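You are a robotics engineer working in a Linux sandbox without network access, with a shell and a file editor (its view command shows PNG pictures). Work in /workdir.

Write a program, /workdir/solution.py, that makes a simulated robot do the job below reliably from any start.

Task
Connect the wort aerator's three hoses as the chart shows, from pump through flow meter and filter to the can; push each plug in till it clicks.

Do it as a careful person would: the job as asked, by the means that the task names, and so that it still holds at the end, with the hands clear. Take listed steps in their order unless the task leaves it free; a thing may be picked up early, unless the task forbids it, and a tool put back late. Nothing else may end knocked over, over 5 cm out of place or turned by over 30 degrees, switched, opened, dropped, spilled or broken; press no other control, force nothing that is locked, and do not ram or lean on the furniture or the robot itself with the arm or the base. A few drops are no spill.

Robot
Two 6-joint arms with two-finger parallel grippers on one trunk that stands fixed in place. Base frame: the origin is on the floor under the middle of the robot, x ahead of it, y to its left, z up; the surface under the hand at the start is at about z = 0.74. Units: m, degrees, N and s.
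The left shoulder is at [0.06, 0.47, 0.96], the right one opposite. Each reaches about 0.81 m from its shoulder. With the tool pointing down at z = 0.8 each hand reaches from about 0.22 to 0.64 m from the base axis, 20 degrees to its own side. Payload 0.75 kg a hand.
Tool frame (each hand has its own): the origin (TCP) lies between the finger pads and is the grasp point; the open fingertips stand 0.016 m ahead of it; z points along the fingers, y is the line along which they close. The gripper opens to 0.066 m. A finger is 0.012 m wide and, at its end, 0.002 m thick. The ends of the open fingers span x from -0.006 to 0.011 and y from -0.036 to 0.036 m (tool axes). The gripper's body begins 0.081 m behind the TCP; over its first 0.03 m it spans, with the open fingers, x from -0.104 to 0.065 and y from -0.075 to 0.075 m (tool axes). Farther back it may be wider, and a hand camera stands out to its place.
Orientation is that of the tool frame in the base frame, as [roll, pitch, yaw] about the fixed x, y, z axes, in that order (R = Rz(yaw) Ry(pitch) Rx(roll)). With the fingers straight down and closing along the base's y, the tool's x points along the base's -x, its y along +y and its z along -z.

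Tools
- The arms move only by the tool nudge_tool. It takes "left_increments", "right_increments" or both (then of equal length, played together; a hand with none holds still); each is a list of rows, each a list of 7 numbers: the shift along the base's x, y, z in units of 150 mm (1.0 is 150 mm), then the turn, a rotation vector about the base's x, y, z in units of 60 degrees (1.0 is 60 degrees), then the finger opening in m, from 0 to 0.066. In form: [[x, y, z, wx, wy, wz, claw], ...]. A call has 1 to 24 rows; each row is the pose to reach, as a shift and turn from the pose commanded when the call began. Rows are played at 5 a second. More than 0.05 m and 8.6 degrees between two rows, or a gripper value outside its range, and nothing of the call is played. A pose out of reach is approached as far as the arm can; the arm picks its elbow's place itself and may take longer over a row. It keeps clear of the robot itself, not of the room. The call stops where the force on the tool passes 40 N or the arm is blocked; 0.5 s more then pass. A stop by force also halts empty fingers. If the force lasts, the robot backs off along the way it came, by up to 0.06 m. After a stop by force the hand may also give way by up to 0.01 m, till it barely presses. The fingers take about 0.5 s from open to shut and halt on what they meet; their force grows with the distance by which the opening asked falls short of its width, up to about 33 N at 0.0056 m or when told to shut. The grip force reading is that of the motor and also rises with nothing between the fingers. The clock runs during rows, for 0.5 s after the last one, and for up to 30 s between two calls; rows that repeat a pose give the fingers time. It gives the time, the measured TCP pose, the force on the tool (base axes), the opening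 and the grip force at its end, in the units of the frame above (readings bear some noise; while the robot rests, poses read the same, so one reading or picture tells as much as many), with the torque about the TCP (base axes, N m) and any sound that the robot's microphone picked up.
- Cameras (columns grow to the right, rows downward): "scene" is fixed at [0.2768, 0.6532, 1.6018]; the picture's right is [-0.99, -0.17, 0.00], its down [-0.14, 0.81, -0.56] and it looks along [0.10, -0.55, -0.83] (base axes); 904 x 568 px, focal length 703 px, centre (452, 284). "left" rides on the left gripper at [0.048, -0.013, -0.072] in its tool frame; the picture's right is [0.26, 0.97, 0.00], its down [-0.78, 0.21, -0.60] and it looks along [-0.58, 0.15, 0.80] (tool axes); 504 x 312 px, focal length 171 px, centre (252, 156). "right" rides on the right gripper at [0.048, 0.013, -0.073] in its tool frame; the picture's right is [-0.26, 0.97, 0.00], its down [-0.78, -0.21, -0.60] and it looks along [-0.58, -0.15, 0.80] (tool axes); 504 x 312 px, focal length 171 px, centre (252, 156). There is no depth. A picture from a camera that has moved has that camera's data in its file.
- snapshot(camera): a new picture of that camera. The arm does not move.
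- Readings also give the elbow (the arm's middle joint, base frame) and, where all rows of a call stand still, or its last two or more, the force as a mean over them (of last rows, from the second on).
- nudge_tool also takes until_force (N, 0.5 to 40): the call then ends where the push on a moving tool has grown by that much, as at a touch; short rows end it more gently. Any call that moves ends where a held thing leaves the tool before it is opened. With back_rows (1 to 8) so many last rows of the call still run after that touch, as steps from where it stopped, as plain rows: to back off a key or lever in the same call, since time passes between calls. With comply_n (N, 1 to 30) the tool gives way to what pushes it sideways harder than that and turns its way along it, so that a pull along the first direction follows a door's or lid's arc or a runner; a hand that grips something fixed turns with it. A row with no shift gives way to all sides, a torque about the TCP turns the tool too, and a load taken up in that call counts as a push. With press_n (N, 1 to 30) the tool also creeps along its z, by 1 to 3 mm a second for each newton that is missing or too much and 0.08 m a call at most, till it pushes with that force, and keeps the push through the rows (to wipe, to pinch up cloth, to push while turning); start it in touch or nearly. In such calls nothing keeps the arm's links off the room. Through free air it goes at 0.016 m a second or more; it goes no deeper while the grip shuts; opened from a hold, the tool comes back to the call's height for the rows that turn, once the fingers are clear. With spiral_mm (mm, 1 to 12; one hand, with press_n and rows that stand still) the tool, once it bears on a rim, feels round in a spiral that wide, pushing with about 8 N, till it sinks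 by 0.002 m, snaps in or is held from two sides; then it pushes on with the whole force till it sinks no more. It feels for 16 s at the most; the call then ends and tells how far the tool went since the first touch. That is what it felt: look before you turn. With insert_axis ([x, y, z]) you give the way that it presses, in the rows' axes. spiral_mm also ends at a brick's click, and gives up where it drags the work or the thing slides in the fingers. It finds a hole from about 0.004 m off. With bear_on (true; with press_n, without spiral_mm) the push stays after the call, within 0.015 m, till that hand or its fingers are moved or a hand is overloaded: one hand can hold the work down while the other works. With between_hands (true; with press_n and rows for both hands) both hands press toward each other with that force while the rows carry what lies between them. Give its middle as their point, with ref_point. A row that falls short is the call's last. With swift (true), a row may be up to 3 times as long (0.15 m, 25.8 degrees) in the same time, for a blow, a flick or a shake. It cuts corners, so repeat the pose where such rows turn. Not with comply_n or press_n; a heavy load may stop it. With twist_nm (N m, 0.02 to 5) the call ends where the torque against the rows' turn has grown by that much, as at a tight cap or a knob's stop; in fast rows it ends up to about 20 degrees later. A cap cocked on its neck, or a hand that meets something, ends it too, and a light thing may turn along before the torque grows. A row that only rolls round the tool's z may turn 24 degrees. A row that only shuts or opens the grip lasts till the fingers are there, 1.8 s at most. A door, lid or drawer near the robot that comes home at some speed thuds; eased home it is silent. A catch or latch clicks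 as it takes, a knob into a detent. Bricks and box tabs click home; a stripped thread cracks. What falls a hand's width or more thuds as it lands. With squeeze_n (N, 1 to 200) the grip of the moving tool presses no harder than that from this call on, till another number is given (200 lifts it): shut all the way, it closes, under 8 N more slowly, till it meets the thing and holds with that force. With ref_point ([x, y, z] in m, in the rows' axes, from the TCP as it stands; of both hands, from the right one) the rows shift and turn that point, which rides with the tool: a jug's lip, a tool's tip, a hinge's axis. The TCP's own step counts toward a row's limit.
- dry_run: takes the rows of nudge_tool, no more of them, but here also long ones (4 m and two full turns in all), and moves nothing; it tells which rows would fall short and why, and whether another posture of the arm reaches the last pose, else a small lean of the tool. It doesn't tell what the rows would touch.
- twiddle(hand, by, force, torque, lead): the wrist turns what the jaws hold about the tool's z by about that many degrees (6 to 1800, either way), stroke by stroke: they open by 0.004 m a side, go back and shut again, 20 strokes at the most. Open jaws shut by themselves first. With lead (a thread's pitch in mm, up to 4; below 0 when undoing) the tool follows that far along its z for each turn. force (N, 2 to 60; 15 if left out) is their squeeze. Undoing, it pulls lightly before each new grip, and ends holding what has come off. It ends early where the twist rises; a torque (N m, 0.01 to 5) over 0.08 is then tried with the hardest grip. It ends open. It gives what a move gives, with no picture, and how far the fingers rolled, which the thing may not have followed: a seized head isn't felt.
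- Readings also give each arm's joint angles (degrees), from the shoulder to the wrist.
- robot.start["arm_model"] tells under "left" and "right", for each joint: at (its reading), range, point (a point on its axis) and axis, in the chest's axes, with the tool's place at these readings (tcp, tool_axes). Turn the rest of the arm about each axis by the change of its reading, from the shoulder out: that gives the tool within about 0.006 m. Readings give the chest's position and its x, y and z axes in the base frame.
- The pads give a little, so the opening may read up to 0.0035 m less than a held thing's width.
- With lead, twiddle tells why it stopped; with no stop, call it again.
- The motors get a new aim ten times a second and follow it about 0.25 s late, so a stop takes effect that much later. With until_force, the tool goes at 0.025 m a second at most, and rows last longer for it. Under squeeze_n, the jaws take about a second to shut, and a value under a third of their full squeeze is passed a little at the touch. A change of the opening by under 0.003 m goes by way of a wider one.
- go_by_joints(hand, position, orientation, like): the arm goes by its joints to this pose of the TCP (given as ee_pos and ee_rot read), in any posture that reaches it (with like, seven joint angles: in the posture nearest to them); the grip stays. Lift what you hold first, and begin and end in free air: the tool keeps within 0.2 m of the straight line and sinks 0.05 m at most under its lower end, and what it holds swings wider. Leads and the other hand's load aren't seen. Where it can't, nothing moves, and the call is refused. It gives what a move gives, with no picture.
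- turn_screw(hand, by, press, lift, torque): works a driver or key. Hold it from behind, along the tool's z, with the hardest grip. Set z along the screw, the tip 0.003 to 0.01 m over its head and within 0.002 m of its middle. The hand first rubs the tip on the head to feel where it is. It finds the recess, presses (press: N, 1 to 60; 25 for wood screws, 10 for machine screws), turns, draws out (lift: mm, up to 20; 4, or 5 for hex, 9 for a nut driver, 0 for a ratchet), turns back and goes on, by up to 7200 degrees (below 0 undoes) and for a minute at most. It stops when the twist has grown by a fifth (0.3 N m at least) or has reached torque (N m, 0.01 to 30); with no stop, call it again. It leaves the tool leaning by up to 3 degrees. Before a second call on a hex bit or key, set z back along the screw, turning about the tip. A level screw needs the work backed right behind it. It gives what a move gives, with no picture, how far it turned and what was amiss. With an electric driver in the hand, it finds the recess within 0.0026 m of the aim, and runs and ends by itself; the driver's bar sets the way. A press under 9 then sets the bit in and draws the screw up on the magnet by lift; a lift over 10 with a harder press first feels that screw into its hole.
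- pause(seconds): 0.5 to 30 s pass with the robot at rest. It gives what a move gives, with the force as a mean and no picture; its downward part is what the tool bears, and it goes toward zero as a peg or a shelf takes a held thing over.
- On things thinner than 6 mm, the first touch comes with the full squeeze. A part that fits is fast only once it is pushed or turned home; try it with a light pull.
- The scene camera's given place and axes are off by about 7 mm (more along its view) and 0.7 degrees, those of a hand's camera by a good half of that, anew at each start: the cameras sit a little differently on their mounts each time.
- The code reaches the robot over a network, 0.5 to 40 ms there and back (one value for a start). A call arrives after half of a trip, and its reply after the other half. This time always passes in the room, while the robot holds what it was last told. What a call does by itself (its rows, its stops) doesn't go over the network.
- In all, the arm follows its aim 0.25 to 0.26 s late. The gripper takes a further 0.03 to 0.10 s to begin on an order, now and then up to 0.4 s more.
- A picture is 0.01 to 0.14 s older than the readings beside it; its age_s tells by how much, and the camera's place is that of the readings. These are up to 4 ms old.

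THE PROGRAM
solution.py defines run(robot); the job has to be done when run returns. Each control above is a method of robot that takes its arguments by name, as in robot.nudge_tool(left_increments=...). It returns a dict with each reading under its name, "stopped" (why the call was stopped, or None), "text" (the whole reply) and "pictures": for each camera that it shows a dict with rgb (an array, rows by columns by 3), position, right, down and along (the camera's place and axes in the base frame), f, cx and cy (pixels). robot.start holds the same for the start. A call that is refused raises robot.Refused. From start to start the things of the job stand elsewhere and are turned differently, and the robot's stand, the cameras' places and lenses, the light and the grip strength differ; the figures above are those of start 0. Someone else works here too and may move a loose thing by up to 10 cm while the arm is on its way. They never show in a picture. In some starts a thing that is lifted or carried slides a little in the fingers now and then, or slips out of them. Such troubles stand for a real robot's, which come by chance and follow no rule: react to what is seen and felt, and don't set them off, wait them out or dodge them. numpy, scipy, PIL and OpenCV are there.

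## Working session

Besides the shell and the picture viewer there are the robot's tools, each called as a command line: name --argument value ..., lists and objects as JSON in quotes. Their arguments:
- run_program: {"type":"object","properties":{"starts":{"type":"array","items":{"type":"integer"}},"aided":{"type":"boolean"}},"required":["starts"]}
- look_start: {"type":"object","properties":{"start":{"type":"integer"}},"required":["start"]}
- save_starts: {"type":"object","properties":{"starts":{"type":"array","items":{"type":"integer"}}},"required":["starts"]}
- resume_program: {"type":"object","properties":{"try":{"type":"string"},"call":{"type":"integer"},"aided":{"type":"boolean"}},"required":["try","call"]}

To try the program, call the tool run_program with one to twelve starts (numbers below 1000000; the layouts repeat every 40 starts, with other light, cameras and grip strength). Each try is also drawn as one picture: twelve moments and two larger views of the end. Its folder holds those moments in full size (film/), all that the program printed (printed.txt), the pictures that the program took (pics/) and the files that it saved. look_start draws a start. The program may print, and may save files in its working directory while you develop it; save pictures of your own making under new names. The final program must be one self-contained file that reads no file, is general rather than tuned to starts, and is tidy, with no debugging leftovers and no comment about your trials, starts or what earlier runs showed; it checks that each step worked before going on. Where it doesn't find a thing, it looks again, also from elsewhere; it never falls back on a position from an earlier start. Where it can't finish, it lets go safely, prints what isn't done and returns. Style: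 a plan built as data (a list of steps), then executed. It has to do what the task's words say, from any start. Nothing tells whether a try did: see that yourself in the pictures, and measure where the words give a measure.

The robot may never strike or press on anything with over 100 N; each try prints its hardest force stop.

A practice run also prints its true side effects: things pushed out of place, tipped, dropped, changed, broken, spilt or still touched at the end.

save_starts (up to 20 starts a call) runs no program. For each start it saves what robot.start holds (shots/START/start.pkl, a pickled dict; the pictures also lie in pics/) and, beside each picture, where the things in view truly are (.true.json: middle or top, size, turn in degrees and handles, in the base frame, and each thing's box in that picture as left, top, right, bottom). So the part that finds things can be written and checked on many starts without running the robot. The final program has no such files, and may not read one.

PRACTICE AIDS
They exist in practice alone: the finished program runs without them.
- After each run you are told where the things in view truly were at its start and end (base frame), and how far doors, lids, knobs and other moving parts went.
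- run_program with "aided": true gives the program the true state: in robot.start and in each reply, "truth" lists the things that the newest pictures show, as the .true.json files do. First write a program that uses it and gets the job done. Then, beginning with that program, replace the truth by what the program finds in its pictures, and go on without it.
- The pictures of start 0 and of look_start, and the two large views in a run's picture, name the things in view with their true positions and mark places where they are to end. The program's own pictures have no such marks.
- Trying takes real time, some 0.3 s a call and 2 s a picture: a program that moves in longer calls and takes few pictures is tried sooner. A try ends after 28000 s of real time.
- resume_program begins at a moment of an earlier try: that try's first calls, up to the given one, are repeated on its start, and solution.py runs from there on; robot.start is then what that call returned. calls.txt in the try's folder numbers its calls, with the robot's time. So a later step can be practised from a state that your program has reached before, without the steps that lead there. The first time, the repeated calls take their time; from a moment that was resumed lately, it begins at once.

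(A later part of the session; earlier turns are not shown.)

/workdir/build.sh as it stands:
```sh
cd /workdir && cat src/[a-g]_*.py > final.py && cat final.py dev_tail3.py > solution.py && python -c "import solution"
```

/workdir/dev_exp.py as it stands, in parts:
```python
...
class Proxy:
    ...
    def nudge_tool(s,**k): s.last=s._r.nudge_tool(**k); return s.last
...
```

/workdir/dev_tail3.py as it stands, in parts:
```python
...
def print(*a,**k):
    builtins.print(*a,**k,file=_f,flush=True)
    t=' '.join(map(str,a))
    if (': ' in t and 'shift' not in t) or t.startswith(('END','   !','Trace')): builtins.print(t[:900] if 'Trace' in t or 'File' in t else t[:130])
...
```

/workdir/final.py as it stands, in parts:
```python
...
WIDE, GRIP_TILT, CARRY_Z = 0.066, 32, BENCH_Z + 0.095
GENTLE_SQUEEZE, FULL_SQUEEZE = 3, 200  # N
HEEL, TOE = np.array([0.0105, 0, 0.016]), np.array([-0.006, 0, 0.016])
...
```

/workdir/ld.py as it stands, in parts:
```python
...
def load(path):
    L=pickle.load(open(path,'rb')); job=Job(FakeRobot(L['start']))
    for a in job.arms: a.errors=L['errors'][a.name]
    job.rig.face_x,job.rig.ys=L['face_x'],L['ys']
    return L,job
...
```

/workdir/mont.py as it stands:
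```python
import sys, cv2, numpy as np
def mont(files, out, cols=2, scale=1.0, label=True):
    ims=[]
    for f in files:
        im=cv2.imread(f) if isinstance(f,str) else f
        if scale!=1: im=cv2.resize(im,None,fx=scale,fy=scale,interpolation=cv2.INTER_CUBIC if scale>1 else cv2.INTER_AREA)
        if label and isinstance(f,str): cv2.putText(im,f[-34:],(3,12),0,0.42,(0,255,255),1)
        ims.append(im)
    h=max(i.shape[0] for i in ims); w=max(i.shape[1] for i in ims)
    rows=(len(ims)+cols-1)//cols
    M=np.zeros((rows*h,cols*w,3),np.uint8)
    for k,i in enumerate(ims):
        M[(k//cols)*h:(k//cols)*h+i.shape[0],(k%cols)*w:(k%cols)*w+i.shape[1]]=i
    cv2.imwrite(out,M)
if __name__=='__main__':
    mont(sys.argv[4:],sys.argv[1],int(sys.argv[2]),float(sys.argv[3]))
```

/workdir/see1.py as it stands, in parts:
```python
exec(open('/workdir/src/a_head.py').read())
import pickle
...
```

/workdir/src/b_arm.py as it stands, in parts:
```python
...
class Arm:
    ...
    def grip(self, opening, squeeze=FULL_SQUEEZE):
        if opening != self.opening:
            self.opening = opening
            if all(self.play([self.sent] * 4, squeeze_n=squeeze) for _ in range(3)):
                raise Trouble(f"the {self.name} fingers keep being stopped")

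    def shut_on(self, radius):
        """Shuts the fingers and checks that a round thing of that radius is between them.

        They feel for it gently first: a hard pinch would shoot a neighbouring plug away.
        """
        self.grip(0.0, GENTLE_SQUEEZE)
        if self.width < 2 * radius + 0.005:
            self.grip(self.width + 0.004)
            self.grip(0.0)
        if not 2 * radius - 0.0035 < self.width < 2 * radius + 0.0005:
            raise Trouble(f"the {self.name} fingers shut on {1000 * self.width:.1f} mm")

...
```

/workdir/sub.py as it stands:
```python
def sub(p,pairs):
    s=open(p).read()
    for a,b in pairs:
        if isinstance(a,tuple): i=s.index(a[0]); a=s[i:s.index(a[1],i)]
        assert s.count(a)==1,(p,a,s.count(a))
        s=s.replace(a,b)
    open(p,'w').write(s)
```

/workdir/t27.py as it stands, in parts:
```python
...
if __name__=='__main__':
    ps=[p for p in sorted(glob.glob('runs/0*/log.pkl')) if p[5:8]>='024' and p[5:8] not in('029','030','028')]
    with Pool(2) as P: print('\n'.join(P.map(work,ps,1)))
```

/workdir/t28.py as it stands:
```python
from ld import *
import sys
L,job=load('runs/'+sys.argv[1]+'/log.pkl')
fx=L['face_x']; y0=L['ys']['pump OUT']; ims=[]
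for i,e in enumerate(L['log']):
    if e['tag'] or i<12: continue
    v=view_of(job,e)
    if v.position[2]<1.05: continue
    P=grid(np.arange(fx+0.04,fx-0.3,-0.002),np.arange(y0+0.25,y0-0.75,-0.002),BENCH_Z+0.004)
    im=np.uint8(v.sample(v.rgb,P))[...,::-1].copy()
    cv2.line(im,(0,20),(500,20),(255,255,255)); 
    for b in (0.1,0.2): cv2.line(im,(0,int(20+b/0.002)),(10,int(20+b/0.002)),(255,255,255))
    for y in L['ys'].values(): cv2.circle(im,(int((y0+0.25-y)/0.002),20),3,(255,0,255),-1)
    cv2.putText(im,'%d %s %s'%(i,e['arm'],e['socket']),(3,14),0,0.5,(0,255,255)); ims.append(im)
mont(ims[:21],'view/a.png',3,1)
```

```bash
cd /workdir; grep -h -A1 "gentle" runs/041_*/dev.txt | grep -v '^--' | paste - - | awk '{$1=$1};1' | sed 's/gentle //; s/take t=[0-9]* //' | sed 's/\[[^]]*\] h/h/' | awk '$2>16.5 || /r3/' | cut -c1-120; echo; grep -h -A1 "gentle" runs/041_*/dev.txt | grep -v '^--' | paste - - | awk '$3<=16.5 && /r8/ {printf "%s/%s>%s/%s ", $3,$5,$(NF-2),$NF}'
```

```text
w 5.1 F 4.4 left r3 h72 t10 r0 o24 off [-0.6 2.2 -0.2] w 4.2 F 23
w 5.0 F 3.4 right r3 h-78 t10 r0 o24 off [-0.2 -1.4 -1.6] w 3.8 F 33
w 19.8 F 2.0 left r8 h101 t32 r0 o30 off [ 0.2 -0.7 0.7] w 14.2 F 33
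w 5.0 F 6.0 left r3 h41 t10 r0 o24 off [-0.5 1.8 -1.6] w 4.3 F 34
w 21.4 F 2.2 right r8 h-74 t32 r0 o30 off [-0.2 -0.6 1.1] w 21.4 F 2
w 29.6 F 2.2 right r8 h-99 t32 r0 o30 off [ 0. -0.4 1.1] w 29.6 F 2
w 17.9 F 2.7 left r8 h80 t32 r0 o30 off [ 0.9 -0.2 0.3] w 14.5 F 33
w 24.1 F 2.8 right r8 h-80 t32 r0 o33 off [-0.8 1.2 0.9] w 24.1 F 3
w 19.8 F 1.6 right r8 h-80 t32 r0 o33 off [-0.7 0.2 1. ] w 14.5 F 33
w 4.9 F 5.6 left r3 h74 t10 r0 o24 off [-0.8 3.6 2.1] w 4.9 F 26
w 22.7 F 2.8 right r8 h-92 t10 r0 o30 off [-0.8 -0.6 3.2] w 22.7 F 3
w 5.8 F 5.5 right r3 h-76 t10 r0 o24 off [-0.3 -1.4 -0.8] w 5.0 F 32
w 17.1 F 2.0 right r8 h-60 t10 r0 o30 off [-0.8 -0.6 2.9] w 14.6 F 32
w 0.0 F 16.9 right r3 h-81 t-15 r12 o24 off [3.8 1.9 5.3] w 0.0 F 25
w 21.5 F 1.7 right r8 h-89 t10 r0 o30 off [-0.5 1. 2.9] w 21.5 F 2
w 5.4 F 4.8 right r3 h95 t10 r0 o24 off [2.7 0.8 3.9] w 4.8 F 32
w 5.2 F 3.3 left r3 h102 t10 r0 o24 off [ 0.3 4.5 -0.9] w 4.0 F 32
w 5.3 F 4.6 right r3 h-52 t10 r36 o24 off [1.8 0.1 3.9] w 4.9 F 33
w 5.2 F 4.9 left r3 h-49 t10 r0 o24 off [-1.2 0.4 2.8] w 3.6 F 34
w 5.4 F 3.0 left r3 h-26 t10 r0 o24 off [ 3.7 -0.4 0.8] w 4.2 F 33
w 10.1 F 2.1 left r3 h59 t10 r0 o24 off [0.5 1.7 0.5] w 4.0 F 33
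w 15.7 F 2.3 left r3 h52 t10 r0 o24 off [ 2.8 -1.4 0.6] w 15.7 F 2
w 5.2 F 5.8 left r3 h54 t10 r0 o24 off [ 3.1 -0.5 0.7] w 4.1 F 33
w 5.1 F 5.4 left r3 h84 t10 r0 o24 off [-1.5 -0.4 0.8] w 4.0 F 25
w 27.7 F 2.2 left r8 h86 t32 r0 o30 off [1. 0.9 1.4] w 27.7 F 2
w 34.1 F 2.4 left r8 h71 t32 r0 o33 off [-1.8 2.9 1.6] w 34.1 F 2
w 18.9 F 2.3 right r8 h-81 t10 r0 o30 off [-0.5 -1.4 1.7] w 14.9 F 24
w 24.8 F 2.4 left r8 h92 t32 r0 o30 off [-0.2 -0.1 3.9] w 24.8 F 2
w 26.2 F 1.8 left r8 h92 t32 r0 o30 off [-2.1 0.7 4. ] w 26.2 F 2
w 5.0 F 3.8 left r3 h97 t10 r0 o24 off [ 1. -1.1 2.2] w 4.0 F 24
w 9.3 F 3.0 left r3 h114 t10 r0 o24 off [-4.7 -1.7 0.2] w 4.0 F 33
w 30.6 F 2.3 left r8 h88 t32 r0 o30 off [0.1 0.8 2.5] w 30.6 F 2
w 25.2 F 2.6 left r8 h88 t32 r0 o30 off [-0.6 -1.3 2.5] w 25.2 F 3
w 5.1 F 4.1 left r3 h94 t10 r0 o24 off [ 1.1 -0.7 1. ] w 3.8 F 33
w 31.0 F 2.6 left r8 h69 t32 r0 o30 off [0.4 0.2 2.5] w 31.0 F 3
w 5.3 F 4.4 left r3 h73 t10 r0 o24 off [-0.3 1.5 -1.1] w 4.0 F 33

15.4/4.0>14.4/33 15.3/4.4>14.5/33 15.5/4.6>14.3/33 15.3/4.4>14.6/33 15.4/4.2>14.4/33 15.2/4.8>14.7/33 15.4/3.8>14.5/34 15.6/3.9>14.5/33 15.1/5.9>14.4/33 15.3/4.8>14.3/34 15.6/3.7>14.8/33 15.2/5.1>14.4/33 15.6/3.7>14.2/33 15.6/3.8>14.2/33 15.5/4.3>14.4/34 15.7/3.3>14.5/33 15.6/4.9>14.6/33 15.6/3.9>14.7/32 15.8/2.9>14.7/33 15.6/1.7>14.6/32 15.5/3.7>14.6/32 15.9/4.1>14.7/32 15.3/4.1>14.7/33 15.8/3.5>14.5/33 15.6/3.5>14.9/31 15.5/3.9>14.7/33 15.7/2.3>14.5/33 15.6/3.4>14.6/33 15.7/3.8>14.5/33 15.6/2.2>14.4/33 15.2/3.1>14.8/24 15.6/2.4>14.7/24 15.5/2.9>14.8/22 15.3/2.3>12.9/24 15.5/2.9>14.5/22 15.6/3.7>14.6/24 15.5/3.2>14.8/24 15.5/2.8>14.9/24 15.4/2.5>14.9/24 15.9/2.0>14.5/24 15.3/5.7>14.2/33 15.5/3.1>14.4/33 15.3/3.9>14.4/33 15.5/4.0>14.5/33 15.4/5.7>14.4/32 15.3/4.1>14.5/33 15.5/5.3>14.8/33 15.6/2.4>14.4/33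 16.0/2.4>14.6/33 15.6/4.5>14.6/34 15.5/4.0>14.5/33 15.6/4.0>14.5/33 15.6/4.2>14.5/33 15.4/1.8>14.7/33 
```

```bash
cd /workdir && python - <<'E'
from ld import *
for run,w in (('041_start68',0.0306),('041_start27',0.0296)):
    L=pickle.load(open(f'runs/{run}/log.pkl','rb'))
    for a,c in zip(L['calls'],L['calls'][1:]):
        if c['o']==0 and abs(c['w']-w)<0.0001 and a['o']>0:
            print(run,a['t'],c['t'],c['arm'],a['F'],[l.strip() for l in open(f'runs/{run}/calls.txt') if ' %.1f s'%a['t'] in l])
E
cat > solution.py <<'E'
import numpy as np
def run(robot):
    def go(o,f=None,n=4,dz=0):
        k={} if f is None else dict(squeeze_n=f)
        r=robot.nudge_tool(right_increments=[[0,0,dz,0,0,0,o]]*n,**k); print(o,f,n,dz,'t',r['time'],'w',r['right_grip_width'],'F',r['right_grip_force'],r.get('heard'),r['stopped'])
        r=robot.snapshot(camera='right'); print('   ',[np.round(t['centre'],3).tolist() for t in r.get('truth') or [] if t['name']=='hose plug' and t['centre'][1]<-0.15])
    go(0,7); go(0,14); go(0,20)
E
```

```text
041_start68 302.4 308.5 left [-3.9, 0.2, 6.8] ['178 302.4 s nudge_tool']
041_start27 163.7 169.8 right [-5.6, -8.0, 5.7] ['100 163.7 s nudge_tool']
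```

resume_program --try "033_start33" --call 162 --aided true

```text
start 33: the program ran to its end; ended at 286 s after 6 calls; force stops 0; side effects: aer hose red b is still touched; picture: runs/042_start33/film.png
truly, at the start (base frame, m): yellow hose middle [0.346, -0.002, 0.744]; hose plug middle [0.33, 0.26, 0.748], turned -175.0 degrees; hose plug middle [0.379, -0.261, 0.748], turned -177.0 degrees; red hose middle [0.384, -0.06, 0.744]; hose plug middle [0.398, 0.201, 0.748], turned 179.0 degrees; hose plug middle [0.396, -0.321, 0.748], turned 0.0 degrees; blue hose middle [0.404, -0.145, 0.744]; hose plug middle [0.378, 0.116, 0.748], turned -34.0 degrees; hose plug middle [0.44, -0.404, 0.748], turned 6.0 degrees; hose chart middle [0.68, -0.031, 0.898], turned -102.0 degrees
truly, at the end (base frame, m): yellow hose middle [0.286, 0.02, 0.744]; hose plug middle [0.335, 0.271, 0.748], turned -1.0 degrees; hose plug middle [0.325, -0.229, 0.748], turned -158.0 degrees; red hose middle [0.294, -0.004, 0.747]; hose plug middle [0.384, 0.218, 0.748], turned 141.0 degrees; hose plug middle [0.366, -0.234, 0.748], turned 44.0 degrees; blue hose middle [0.334, 0.014, 0.755]; hose plug middle [0.454, 0.17, 0.789], turned -89.0 degrees; hose plug middle [0.436, -0.177, 0.748], turned -118.0 degrees; funnel lid middle [0.305, 0.6, 0.752], turned -90.0 degrees; hose chart middle [0.68, -0.031, 0.898], turned -102.0 degrees; gasket ring middle [0.435, 0.548, 0.755], turned -90.0 degrees; sintered disc middle [0.505, 0.548, 0.757], turned -90.0 degrees; gasket ring middle [0.435, 0.632, 0.755], turned -90.0 degrees; funnel lid middle [0.305, 0.7, 0.752], turned -90.0 degrees; drying board middle [0.47, 0.59, 0.746], turned -90.0 degrees
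0 7 4 0 t 283.4 w 0.0069 F 16.7 None None
    [[0.325, -0.229, 0.748], [0.366, -0.233, 0.748], [0.436, -0.177, 0.748]]
0 14 4 0 t 284.8 w 0.0069 F 16.5 None None
    [[0.325, -0.229, 0.748], [0.366, -0.233, 0.748], [0.436, -0.177, 0.748]]
0 20 4 0 t 286.1 w 0.0065 F 28.7 None None
    [[0.325, -0.229, 0.748], [0.366, -0.234, 0.748], [0.436, -0.177, 0.748]]
```

resume_program --try "041_start27" --call 100 --aided true

```text
start 27: the program ran to its end; ended at 172 s after 6 calls; force stops 0; side effects: aer hose yellow b is still touched; picture: runs/043_start27/film.png
truly, at the start (base frame, m): yellow hose middle [0.356, 0.075, 0.744]; hose plug middle [0.421, 0.329, 0.748], turned 167.0 degrees; hose plug middle [0.314, -0.183, 0.748], turned -11.0 degrees; red hose middle [0.45, -0.08, 0.744]; hose plug middle [0.461, 0.182, 0.748], turned 180.0 degrees; hose plug middle [0.463, -0.341, 0.748], turned 1.0 degrees; blue hose middle [0.299, 0.005, 0.744]; hose plug middle [0.352, 0.261, 0.748], turned 170.0 degrees; hose plug middle [0.27, -0.255, 0.748], turned -9.0 degrees
truly, at the end (base frame, m): yellow hose middle [0.354, 0.076, 0.744]; hose plug middle [0.421, 0.328, 0.748], turned 164.0 degrees; hose plug middle [0.315, -0.183, 0.748], turned -10.0 degrees; red hose middle [0.395, 0.105, 0.765]; hose plug middle [0.506, 0.27, 0.79], turned 90.0 degrees; hose plug middle [0.506, -0.06, 0.79], turned -112.0 degrees; blue hose middle [0.299, 0.005, 0.744]; hose plug middle [0.352, 0.262, 0.748], turned 170.0 degrees; hose plug middle [0.27, -0.255, 0.748], turned -9.0 degrees
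0 7 4 0 t 169.4 w 0.0149 F 8.8 None None
    [[0.315, -0.183, 0.748], [0.27, -0.255, 0.748]]
0 14 4 0 t 170.8 w 0.0148 F 12.2 None None
    [[0.315, -0.183, 0.748], [0.27, -0.255, 0.748]]
0 20 4 0 t 172.1 w 0.0146 F 18.7 None None
    [[0.315, -0.183, 0.748], [0.27, -0.255, 0.748]]
```

```bash
cd /workdir && python - <<'E'
from sub import sub
sub('src/b_arm.py',[
('''        if opening != self.opening:
            self.opening = opening
''','''        if opening != self.opening or not opening:
            self.opening = opening
'''),
('''        self.grip(0.0, GENTLE_SQUEEZE)
        if self.width < 2 * radius + 0.005:
            self.grip(self.width + 0.004)
            self.grip(0.0)
''','''        for squeeze in GENTLE_SQUEEZES:
            self.grip(0.0, squeeze)
            if self.width < 2 * radius + 0.005:
                self.grip(self.width + 0.004)
                self.grip(0.0)
                break
'''),
])
sub('src/a_head.py',[('GENTLE_SQUEEZE, FULL_SQUEEZE = 3, 200','GENTLE_SQUEEZES, FULL_SQUEEZE = (7, 15), 200')])
E
sh build.sh; awk 'length>100' final.py
```

```text
(no output)
```

run_program --starts '[67,33,153,91,86,108,69,76,71,75]' --aided false

```text
start 67: the program ran to its end; ended at 381 s after 231 calls; force stops 0; side effects: none; picture: runs/044_start67/film.png
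truly, at the start (base frame, m): yellow hose middle [0.356, 0.075, 0.744]; hose plug middle [0.421, 0.329, 0.748], turned 167.0 degrees; hose plug middle [0.314, -0.183, 0.748], turned -11.0 degrees; red hose middle [0.45, -0.08, 0.744]; hose plug middle [0.461, 0.182, 0.748], turned 180.0 degrees; hose plug middle [0.463, -0.341, 0.748], turned 1.0 degrees; blue hose middle [0.299, 0.005, 0.744]; hose plug middle [0.352, 0.261, 0.748], turned 170.0 degrees; hose plug middle [0.27, -0.255, 0.748], turned -9.0 degrees
truly, at the end (base frame, m): yellow hose middle [0.38, -0.002, 0.763]; hose plug middle [0.506, 0.125, 0.79], turned -94.0 degrees; hose plug middle [0.506, -0.13, 0.79], turned 85.0 degrees; red hose middle [0.396, 0.106, 0.762]; hose plug middle [0.506, 0.27, 0.79], turned 90.0 degrees; hose plug middle [0.506, -0.06, 0.79], turned -97.0 degrees; blue hose middle [0.398, -0.116, 0.769]; hose plug middle [0.506, 0.055, 0.79], turned 88.0 degrees; hose plug middle [0.507, -0.29, 0.79], turned -112.0 degrees
END t=381 6 snaps 6 pics 44 cpu 34

start 33: the program ran to its end; ended at 490 s after 289 calls; force stops 0; side effects: none; picture: runs/044_start33/film.png
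truly, at the start (base frame, m): yellow hose middle [0.346, -0.002, 0.744]; hose plug middle [0.33, 0.26, 0.748], turned -175.0 degrees; hose plug middle [0.379, -0.261, 0.748], turned -177.0 degrees; red hose middle [0.384, -0.06, 0.744]; hose plug middle [0.398, 0.201, 0.748], turned 179.0 degrees; hose plug middle [0.396, -0.321, 0.748], turned 0.0 degrees; blue hose middle [0.404, -0.145, 0.744]; hose plug middle [0.378, 0.116, 0.748], turned -34.0 degrees; hose plug middle [0.44, -0.404, 0.748], turned 6.0 degrees; hose chart middle [0.68, -0.031, 0.898], turned -102.0 degrees
truly, at the end (base frame, m): yellow hose middle [0.348, -0.214, 0.77]; hose plug middle [0.456, -0.045, 0.79], turned -88.0 degrees; hose plug middle [0.456, -0.39, 0.79], turned -89.0 degrees; red hose middle [0.333, -0.103, 0.761]; hose plug middle [0.456, 0.025, 0.79], turned -88.0 degrees; hose plug middle [0.456, -0.23, 0.79], turned -120.0 degrees; blue hose middle [0.344, -0.001, 0.765]; hose plug middle [0.456, 0.17, 0.79], turned 88.0 degrees; hose plug middle [0.456, -0.16, 0.79], turned 97.0 degrees; funnel lid middle [0.305, 0.6, 0.752], turned -90.0 degrees; gasket ring middle [0.435, 0.548, 0.755], turned -90.0 degrees; sintered disc middle [0.505, 0.548, 0.757], turned -90.0 degrees; gasket ring middle [0.435, 0.632, 0.755], turned -90.0 degrees; drying board middle [0.47, 0.59, 0.746], turned -90.0 degrees
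plug into pump OUT: the left fingers came down on something
END t=490 6 snaps 6 pics 49 cpu 55

start 153: the program ran to its end; ended at 458 s after 268 calls; force stops 0; side effects: none; picture: runs/044_start153/film.png
truly, at the start (base frame, m): yellow hose middle [0.346, -0.002, 0.744]; hose plug middle [0.33, 0.26, 0.748], turned -175.0 degrees; hose plug middle [0.379, -0.261, 0.748], turned -177.0 degrees; red hose middle [0.384, -0.06, 0.744]; hose plug middle [0.398, 0.201, 0.748], turned 179.0 degrees; hose plug middle [0.396, -0.321, 0.748], turned 0.0 degrees; blue hose middle [0.404, -0.145, 0.744]; hose plug middle [0.378, 0.116, 0.748], turned -34.0 degrees; hose plug middle [0.44, -0.404, 0.748], turned 6.0 degrees; hose chart middle [0.68, -0.031, 0.898], turned -102.0 degrees
truly, at the end (base frame, m): yellow hose middle [0.348, -0.214, 0.769]; hose plug middle [0.456, -0.045, 0.79], turned -80.0 degrees; hose plug middle [0.456, -0.39, 0.79], turned -90.0 degrees; red hose middle [0.332, -0.102, 0.762]; hose plug middle [0.456, 0.025, 0.79], turned -86.0 degrees; hose plug middle [0.456, -0.23, 0.79], turned -93.0 degrees; blue hose middle [0.346, 0.002, 0.763]; hose plug middle [0.456, 0.17, 0.79], turned 91.0 degrees; hose plug middle [0.456, -0.16, 0.79], turned 91.0 degrees
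END t=458 6 snaps 6 pics 48 cpu 46

start 91: the program ran to its end; ended at 542 s after 324 calls; force stops 0; side effects: none; picture: runs/044_start91/film.png
truly, at the start (base frame, m): yellow hose middle [0.398, 0.137, 0.745]; hose plug middle [0.369, 0.395, 0.748], turned 9.0 degrees; hose plug middle [0.46, -0.115, 0.748], turned -170.0 degrees; red hose middle [0.408, -0.021, 0.744]; hose plug middle [0.48, 0.23, 0.748], turned 169.0 degrees; hose plug middle [0.357, -0.278, 0.748], turned -9.0 degrees; blue hose middle [0.368, -0.077, 0.746]; hose plug middle [0.409, 0.166, 0.748], turned -41.0 degrees; hose plug middle [0.414, -0.328, 0.748], turned 2.0 degrees
truly, at the end (base frame, m): yellow hose middle [0.393, -0.033, 0.764]; hose plug middle [0.506, 0.124, 0.79], turned -92.0 degrees; hose plug middle [0.506, -0.13, 0.79], turned 90.0 degrees; red hose middle [0.395, 0.102, 0.763]; hose plug middle [0.506, 0.27, 0.79], turned 87.0 degrees; hose plug middle [0.506, -0.06, 0.79], turned 93.0 degrees; blue hose middle [0.401, -0.11, 0.766]; hose plug middle [0.506, 0.055, 0.79], turned -86.0 degrees; hose plug middle [0.506, -0.29, 0.79], turned -112.0 degrees
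  held:  [-0.   0.1 -1.5] pitch 9.2
END t=542 6 snaps 6 pics 51 cpu 48

start 86: the program ran to its end; ended at 571 s after 333 calls; force stops 0; side effects: none; picture: runs/044_start86/film.png
truly, at the start (base frame, m): yellow hose middle [0.427, 0.235, 0.744]; hose plug middle [0.451, 0.495, 0.748], turned 176.0 degrees; hose plug middle [0.426, -0.027, 0.748], turned -2.0 degrees; red hose middle [0.485, 0.118, 0.744]; hose plug middle [0.462, 0.378, 0.748], turned -173.0 degrees; hose plug middle [0.53, -0.14, 0.748], turned 8.0 degrees; blue hose middle [0.564, 0.137, 0.744]; hose plug middle [0.562, 0.399, 0.748], turned -178.0 degrees; hose plug middle [0.59, -0.124, 0.748], turned 3.0 degrees
truly, at the end (base frame, m): yellow hose middle [0.448, -0.015, 0.77]; hose plug middle [0.556, 0.155, 0.79], turned -55.0 degrees; hose plug middle [0.556, -0.19, 0.79], turned -88.0 degrees; red hose middle [0.433, 0.093, 0.761]; hose plug middle [0.556, 0.225, 0.79], turned 92.0 degrees; hose plug middle [0.556, -0.03, 0.79], turned 94.0 degrees; blue hose middle [0.444, 0.201, 0.765]; hose plug middle [0.556, 0.37, 0.79], turned 90.0 degrees; hose plug middle [0.556, 0.04, 0.79], turned -90.0 degrees
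plug into meter IN: the blue plug lies where neither hand can take it
END t=571 6 snaps 6 pics 53 cpu 53

start 108: the program ran to its end; ended at 631 s after 359 calls; force stops 0; side effects: none; picture: runs/044_start108/film.png
truly, at the start (base frame, m): yellow hose middle [0.427, 0.125, 0.745]; hose plug middle [0.396, 0.383, 0.748], turned 9.0 degrees; hose plug middle [0.485, -0.129, 0.748], turned -172.0 degrees; red hose middle [0.415, 0.03, 0.747]; hose plug middle [0.469, 0.273, 0.75], turned -64.0 degrees; hose plug middle [0.477, -0.213, 0.748], turned -152.0 degrees; blue hose middle [0.469, -0.025, 0.744]; hose plug middle [0.451, 0.234, 0.748], turned -167.0 degrees; hose plug middle [0.508, -0.283, 0.748], turned 7.0 degrees
truly, at the end (base frame, m): yellow hose middle [0.383, -0.007, 0.762]; hose plug middle [0.506, 0.125, 0.79], turned 89.0 degrees; hose plug middle [0.505, -0.13, 0.79], turned 91.0 degrees; red hose middle [0.398, -0.115, 0.769]; hose plug middle [0.506, 0.055, 0.79], turned 82.0 degrees; hose plug middle [0.506, -0.29, 0.79], turned 107.0 degrees; blue hose middle [0.394, 0.104, 0.768]; hose plug middle [0.506, 0.27, 0.79], turned -82.0 degrees; hose plug middle [0.506, -0.06, 0.79], turned 91.0 degrees
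plug into meter IN: the right fingers shut on 29.7 mm
plug into meter IN: the right fingers shut on 30.0 mm
  held:  [-3.7 -0.3  3.9] pitch 2.3
END t=631 6 snaps 6 pics 55 cpu 68

start 69: the program ran to its end; ended at 425 s after 252 calls; force stops 0; side effects: none; picture: runs/044_start69/film.png
truly, at the start (base frame, m): yellow hose middle [0.348, 0.013, 0.744]; hose plug middle [0.329, 0.273, 0.748], turned -171.0 degrees; hose plug middle [0.393, -0.244, 0.748], turned 7.0 degrees; red hose middle [0.296, -0.067, 0.744]; hose plug middle [0.31, 0.194, 0.748], turned 5.0 degrees; hose plug middle [0.289, -0.329, 0.748], turned -3.0 degrees; blue hose middle [0.355, -0.072, 0.746]; hose plug middle [0.391, 0.185, 0.748], turned 178.0 degrees; hose plug middle [0.355, -0.332, 0.748], turned -1.0 degrees; hose chart middle [0.727, 0.006, 0.898], turned -74.0 degrees
truly, at the end (base frame, m): yellow hose middle [0.346, 0.054, 0.762]; hose plug middle [0.456, 0.22, 0.79], turned 86.0 degrees; hose plug middle [0.456, -0.11, 0.79], turned -169.0 degrees; red hose middle [0.348, -0.166, 0.768]; hose plug middle [0.456, 0.005, 0.79], turned 82.0 degrees; hose plug middle [0.456, -0.34, 0.79], turned 91.0 degrees; blue hose middle [0.332, -0.054, 0.762]; hose plug middle [0.456, 0.075, 0.79], turned 82.0 degrees; hose plug middle [0.456, -0.18, 0.79], turned 91.0 degrees; funnel lid middle [0.305, 0.65, 0.752], turned -90.0 degrees; gasket ring middle [0.435, 0.598, 0.755], turned -90.0 degrees
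END t=425 6 snaps 6 pics 45 cpu 36

start 76: the program ran to its end; ended at 405 s after 248 calls; force stops 0; side effects: none; picture: runs/044_start76/film.png
truly, at the start (base frame, m): yellow hose middle [0.253, 0.092, 0.744]; hose plug middle [0.261, 0.353, 0.748], turned 180.0 degrees; hose plug middle [0.267, -0.17, 0.748], turned 2.0 degrees; red hose middle [0.367, 0.071, 0.744]; hose plug middle [0.343, 0.326, 0.748], turned -7.0 degrees; hose plug middle [0.429, -0.181, 0.748], turned 4.0 degrees; blue hose middle [0.349, 0.007, 0.746]; hose plug middle [0.376, 0.263, 0.748], turned 177.0 degrees; hose plug middle [0.375, -0.25, 0.748], turned 3.0 degrees; hose chart middle [0.711, 0.099, 0.898], turned -99.0 degrees
truly, at the end (base frame, m): yellow hose middle [0.347, -0.065, 0.768]; hose plug middle [0.456, 0.105, 0.79], turned -75.0 degrees; hose plug middle [0.455, -0.24, 0.79], turned -84.0 degrees; red hose middle [0.346, 0.156, 0.762]; hose plug middle [0.456, 0.32, 0.79], turned 93.0 degrees; hose plug middle [0.456, -0.01, 0.79], turned -96.0 degrees; blue hose middle [0.332, 0.046, 0.762]; hose plug middle [0.456, 0.175, 0.79], turned -82.0 degrees; hose plug middle [0.456, -0.08, 0.79], turned 95.0 degrees
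END t=405 6 snaps 6 pics 45 cpu 35

start 71: the program ran to its end; ended at 445 s after 268 calls; force stops 0; side effects: none; picture: runs/044_start71/film.png
truly, at the start (base frame, m): yellow hose middle [0.328, 0.206, 0.744]; hose plug middle [0.341, 0.467, 0.748], turned 179.0 degrees; hose plug middle [0.339, -0.056, 0.748], turned 1.0 degrees; red hose middle [0.41, 0.093, 0.744]; hose plug middle [0.374, 0.352, 0.748], turned -170.0 degrees; hose plug middle [0.469, -0.162, 0.748], turned 11.0 degrees; blue hose middle [0.355, 0.091, 0.744]; hose plug middle [0.308, 0.347, 0.748], turned -42.0 degrees; hose plug middle [0.425, -0.162, 0.748], turned 13.0 degrees; hose chart middle [0.691, 0.189, 0.898], turned -93.0 degrees; gasket ring middle [0.435, 0.698, 0.755], turned -90.0 degrees
truly, at the end (base frame, m): yellow hose middle [0.348, -0.066, 0.767]; hose plug middle [0.456, 0.105, 0.79], turned 99.0 degrees; hose plug middle [0.456, -0.24, 0.79], turned -90.0 degrees; red hose middle [0.346, 0.153, 0.762]; hose plug middle [0.456, 0.32, 0.79], turned 87.0 degrees; hose plug middle [0.456, -0.01, 0.79], turned 96.0 degrees; blue hose middle [0.332, 0.049, 0.761]; hose plug middle [0.456, 0.175, 0.789], turned -57.0 degrees; hose plug middle [0.456, -0.08, 0.79], turned 165.0 degrees
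END t=445 6 snaps 6 pics 47 cpu 41

start 75: the program ran to its end; ended at 480 s after 292 calls; force stops 0; side effects: none; picture: runs/044_start75/film.png
truly, at the start (base frame, m): yellow hose middle [0.342, 0.08, 0.744]; hose plug middle [0.302, 0.339, 0.748], turned -172.0 degrees; hose plug middle [0.402, -0.175, 0.748], turned 9.0 degrees; red hose middle [0.295, -0.028, 0.745]; hose plug middle [0.373, 0.216, 0.748], turned 163.0 degrees; hose plug middle [0.275, -0.284, 0.748], turned -7.0 degrees; blue hose middle [0.443, -0.036, 0.744]; hose plug middle [0.42, 0.224, 0.748], turned -173.0 degrees; hose plug middle [0.487, -0.294, 0.748], turned 8.0 degrees
truly, at the end (base frame, m): yellow hose middle [0.34, -0.084, 0.764]; hose plug middle [0.456, 0.075, 0.79], turned -72.0 degrees; hose plug middle [0.456, -0.18, 0.79], turned 93.0 degrees; red hose middle [0.36, -0.148, 0.771]; hose plug middle [0.456, 0.005, 0.79], turned -91.0 degrees; hose plug middle [0.456, -0.34, 0.79], turned -90.0 degrees; blue hose middle [0.346, 0.054, 0.762]; hose plug middle [0.456, 0.22, 0.79], turned 88.0 degrees; hose plug middle [0.456, -0.11, 0.79], turned 101.0 degrees; funnel lid middle [0.305, 0.65, 0.752], turned -90.0 degrees; gasket ring middle [0.435, 0.598, 0.755], turned -90.0 degrees
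END t=480 6 snaps 6 pics 48 cpu 44
```

```bash
cd /workdir && grep -v "press\|held\|gap" runs/044_start86/dev.txt | head -34 | cut -c1-130; echo; grep -v "press\|held\|gap" runs/044_start108/dev.txt | head -40 | cut -c1-130; sed -i "s/p\[5:8\]>='024'/p[5:8]>=sys.argv[1]/" t27.py; python t27.py 041; python t28.py 044_start108; cp view/a.png view/b.png; python t28.py 044_start86
```

```text
pump OUT blue t=63
  shift: t=68 pump OUT [-3.2 27.2] h93 True
  gentle w 14.8 F 8.7
  take t=87 left r8 [-3.1 23.7] h93 t-15 r-24 o30 off [0.2 1.1 1.7] w 14.8 F 33
  set down [-70.9  76.6] h75
  gentle w 15.5 F 3.9
  take t=123 left r8 [-71.8  80.8] h79 t32 r0 o30 off [1.8 0.1 2.6] w 14.5 F 33
meter IN blue t=148
  shift: t=157 meter IN [   5.7 -402.5] h-68 True
  gentle w 5.3 F 7.4
  take t=175 right r3 [  -7.6 -364.8] h-53 t10 r36 o24 off [-0.2 -0.   3.1] w 4.2 F 33
  set down [-125.5 -351.7] h-9
  shift: t=197 meter IN [ -92.7 -373.8] h-45 True
  gentle w 15.3 F 8.2
  take t=212 right r8 [ -95.2 -371.4] h-45 t10 r12 o30 off [1.1 3.1 0.7] w 14.7 F 32
  set down [-113.5 -329.9] h0
  shift: t=232 meter IN [-103.5 -332.1] h-29 True
plug into meter IN: the blue plug lies where neither hand can take it
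  gentle w 15.0 F 8.5
  take t=256 right r8 [-107.2 -331. ] h-21 t32 r12 o26 off [ 0.8 -0.6  3.2] w 14.6 F 34
meter OUT red t=280
  gentle w 14.8 F 7.4
  take t=301 right r8 [ -34.7 -502.9] h-70 t32 r12 o33 off [1.6 0.2 2.7] w 14.6 F 33
filter IN red t=326
  shift: t=334 filter IN [-102.3    6.4] h97 True
  gentle w 15.3 F 6.1
  take t=354 left r8 [-101.8    2.9] h97 t-15 r0 o23 off [ 1.  -0.3  0.6] w 14.4 F 33
  set down [-90.9 -88.3] h75
  gentle w 15.3 F 8.2
  take t=385 left r8 [-88.5 -83.6] h67 t32 r0 o30 off [-1.5 -0.   1.2] w 14.6 F 33
filter OUT yellow t=408
  gentle w 15.0 F 6.7
  take t=429 left r8 [-114.6  119.2] h85 t32 r0 o30 off [1.2 0.2 1.1] w 14.3 F 33
can AIR yellow t=453

pump OUT blue t=61
  shift: t=67 pump OUT [-62.6 -37.1] h102 True
  gentle w 4.8 F 8.2
  take t=88 left r3 [-49.7 -95.5] h115 t10 r0 o24 off [-4.2 -1.7  0.3] w 4.0 F 33
  set down [-85.2   2.1] h88
  shift: t=104 pump OUT [-83.   64.5] h83 True
  gentle w 15.5 F 4.4
  take t=123 left r8 [-82.3  69.5] h83 t10 r0 o23 off [3.5 0.1 0.3] w 14.5 F 33
  set down [-68.7 124.8] h75
  gentle w 15.2 F 7.7
  take t=156 left r8 [-71.7 120.2] h84 t32 r0 o30 off [2.  1.5 2. ] w 14.6 F 33
meter IN blue t=180
  shift: t=188 meter IN [ -40.7 -388.7] h-73 True
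  gentle w 30.7 F 4.7
  gentle w 29.7 F 15.0
  take t=208 right r8 [ -41.7 -385.4] h-88 t-15 r12 o36 off [ 2.3 -0.3  4.5] w 29.7 F 15
plug into meter IN: the right fingers shut on 29.7 mm
  shift: t=222 meter IN [ -42.4 -388.8] h-75 True
  gentle w 30.4 F 7.5
  gentle w 30.0 F 15.8
  take t=242 right r8 [ -43.3 -385.4] h-90 t10 r12 o36 off [2.5 0.9 1.8] w 30.0 F 16
plug into meter IN: the right fingers shut on 30.0 mm
  shift: t=254 meter IN [ -45.1 -388.7] h-76 True
  gentle w 5.0 F 7.7
  take t=274 right r3 [ -50. -350.] h-124 t-15 r0 o24 off [ 1.6 -2.3 -0.4] w 4.2 F 33
  set down [ -91.2 -276.7] h-98
  gentle w 15.1 F 7.7
  take t=311 right r8 [ -90.5 -313.7] h-71 t32 r18 o33 off [2.2 2.1 6.9] w 14.2 F 33
meter OUT yellow t=336
  shift: t=344 meter OUT [   7.4 -405.7] h-54 True
  gentle w 5.2 F 7.5
  take t=363 right r3 [ -14.7 -372.5] h-38 t10 r24 o24 off [0.5 1.  3.4] w 4.7 F 33
  set down [-105.5 -521.1] h-9
  gentle w 15.2 F 6.9
  take t=395 right r8 [ -64.4 -551.1] h-31 t32 r0 o30 off [1.8 0.4 1.5] w 14.4 F 33
filter IN yellow t=417
  shift: t=425 filter IN [-161.2  -73.1] h90 True
  gentle w 15.1 F 7.9
  take t=445 left r8 [-161.2  -68.1] h90 t-15 r0 o23 off [-1.1 -0.   1.1] w 14.5 F 33
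  set down [ -88.7 -100. ] h75
041/113 fx0.47 edge 274: 141 139 141 145 173 207 139 141 213 139 173
041/26 fx0.57 edge 274: 257 257 249 257 253 251 255 251 271 269
041/27 fx0.52 edge 274: 231 241 227 241 241 241 227 233 275 275
041/33 fx0.47 edge 272: 139 139 139 145 173 173 187 213 139 141 141 141 155 197 139 171
041/46 fx0.56 edge 274: 159 159 159 159 159 193 219 191 157 159 201 237 237 221 219 163 163 199
041/51 fx0.51 edge 274: 189 189 189 189 191 177 181 193 171 171 171 171 171 163 169 189 163
041/68 fx0.52 edge 274: 135 135 135 139 139 157 183 183 179 179 207 143 143 151
041/73 fx0.47 edge 272: 141 139 139 139 171 141 141 201 139 175
044/108 fx0.52 edge 274: 135 135 135 141 139 153 153 153 183 189 179 179 199 183 227
044/153 fx0.47 edge 274: 139 139 139 139 155 139 143 221 139 197
044/33 fx0.47 edge 272: 139 139 139 139 139 157 139 141 203 139 175
044/67 fx0.52 edge 274: 231 241 231 241 241 227 233 267
044/69 fx0.46 edge 274: 183 185 183 183 183 189 199 183 239
044/71 fx0.46 edge 274: 155 157 155 155 161 161 199 159 171 243
044/75 fx0.47 edge 273: 201 203 201 203 203 203 201 207 205 209 235
044/76 fx0.46 edge 274: 231 225 233 223 223 237 237 243 255
044/86 fx0.56 edge 274: 159 159 159 159 159 175 203 217 159 159 213 159 183 237
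044/91 fx0.51 edge 274: 189 189 189 189 171 175 179 173 157 183 161
```

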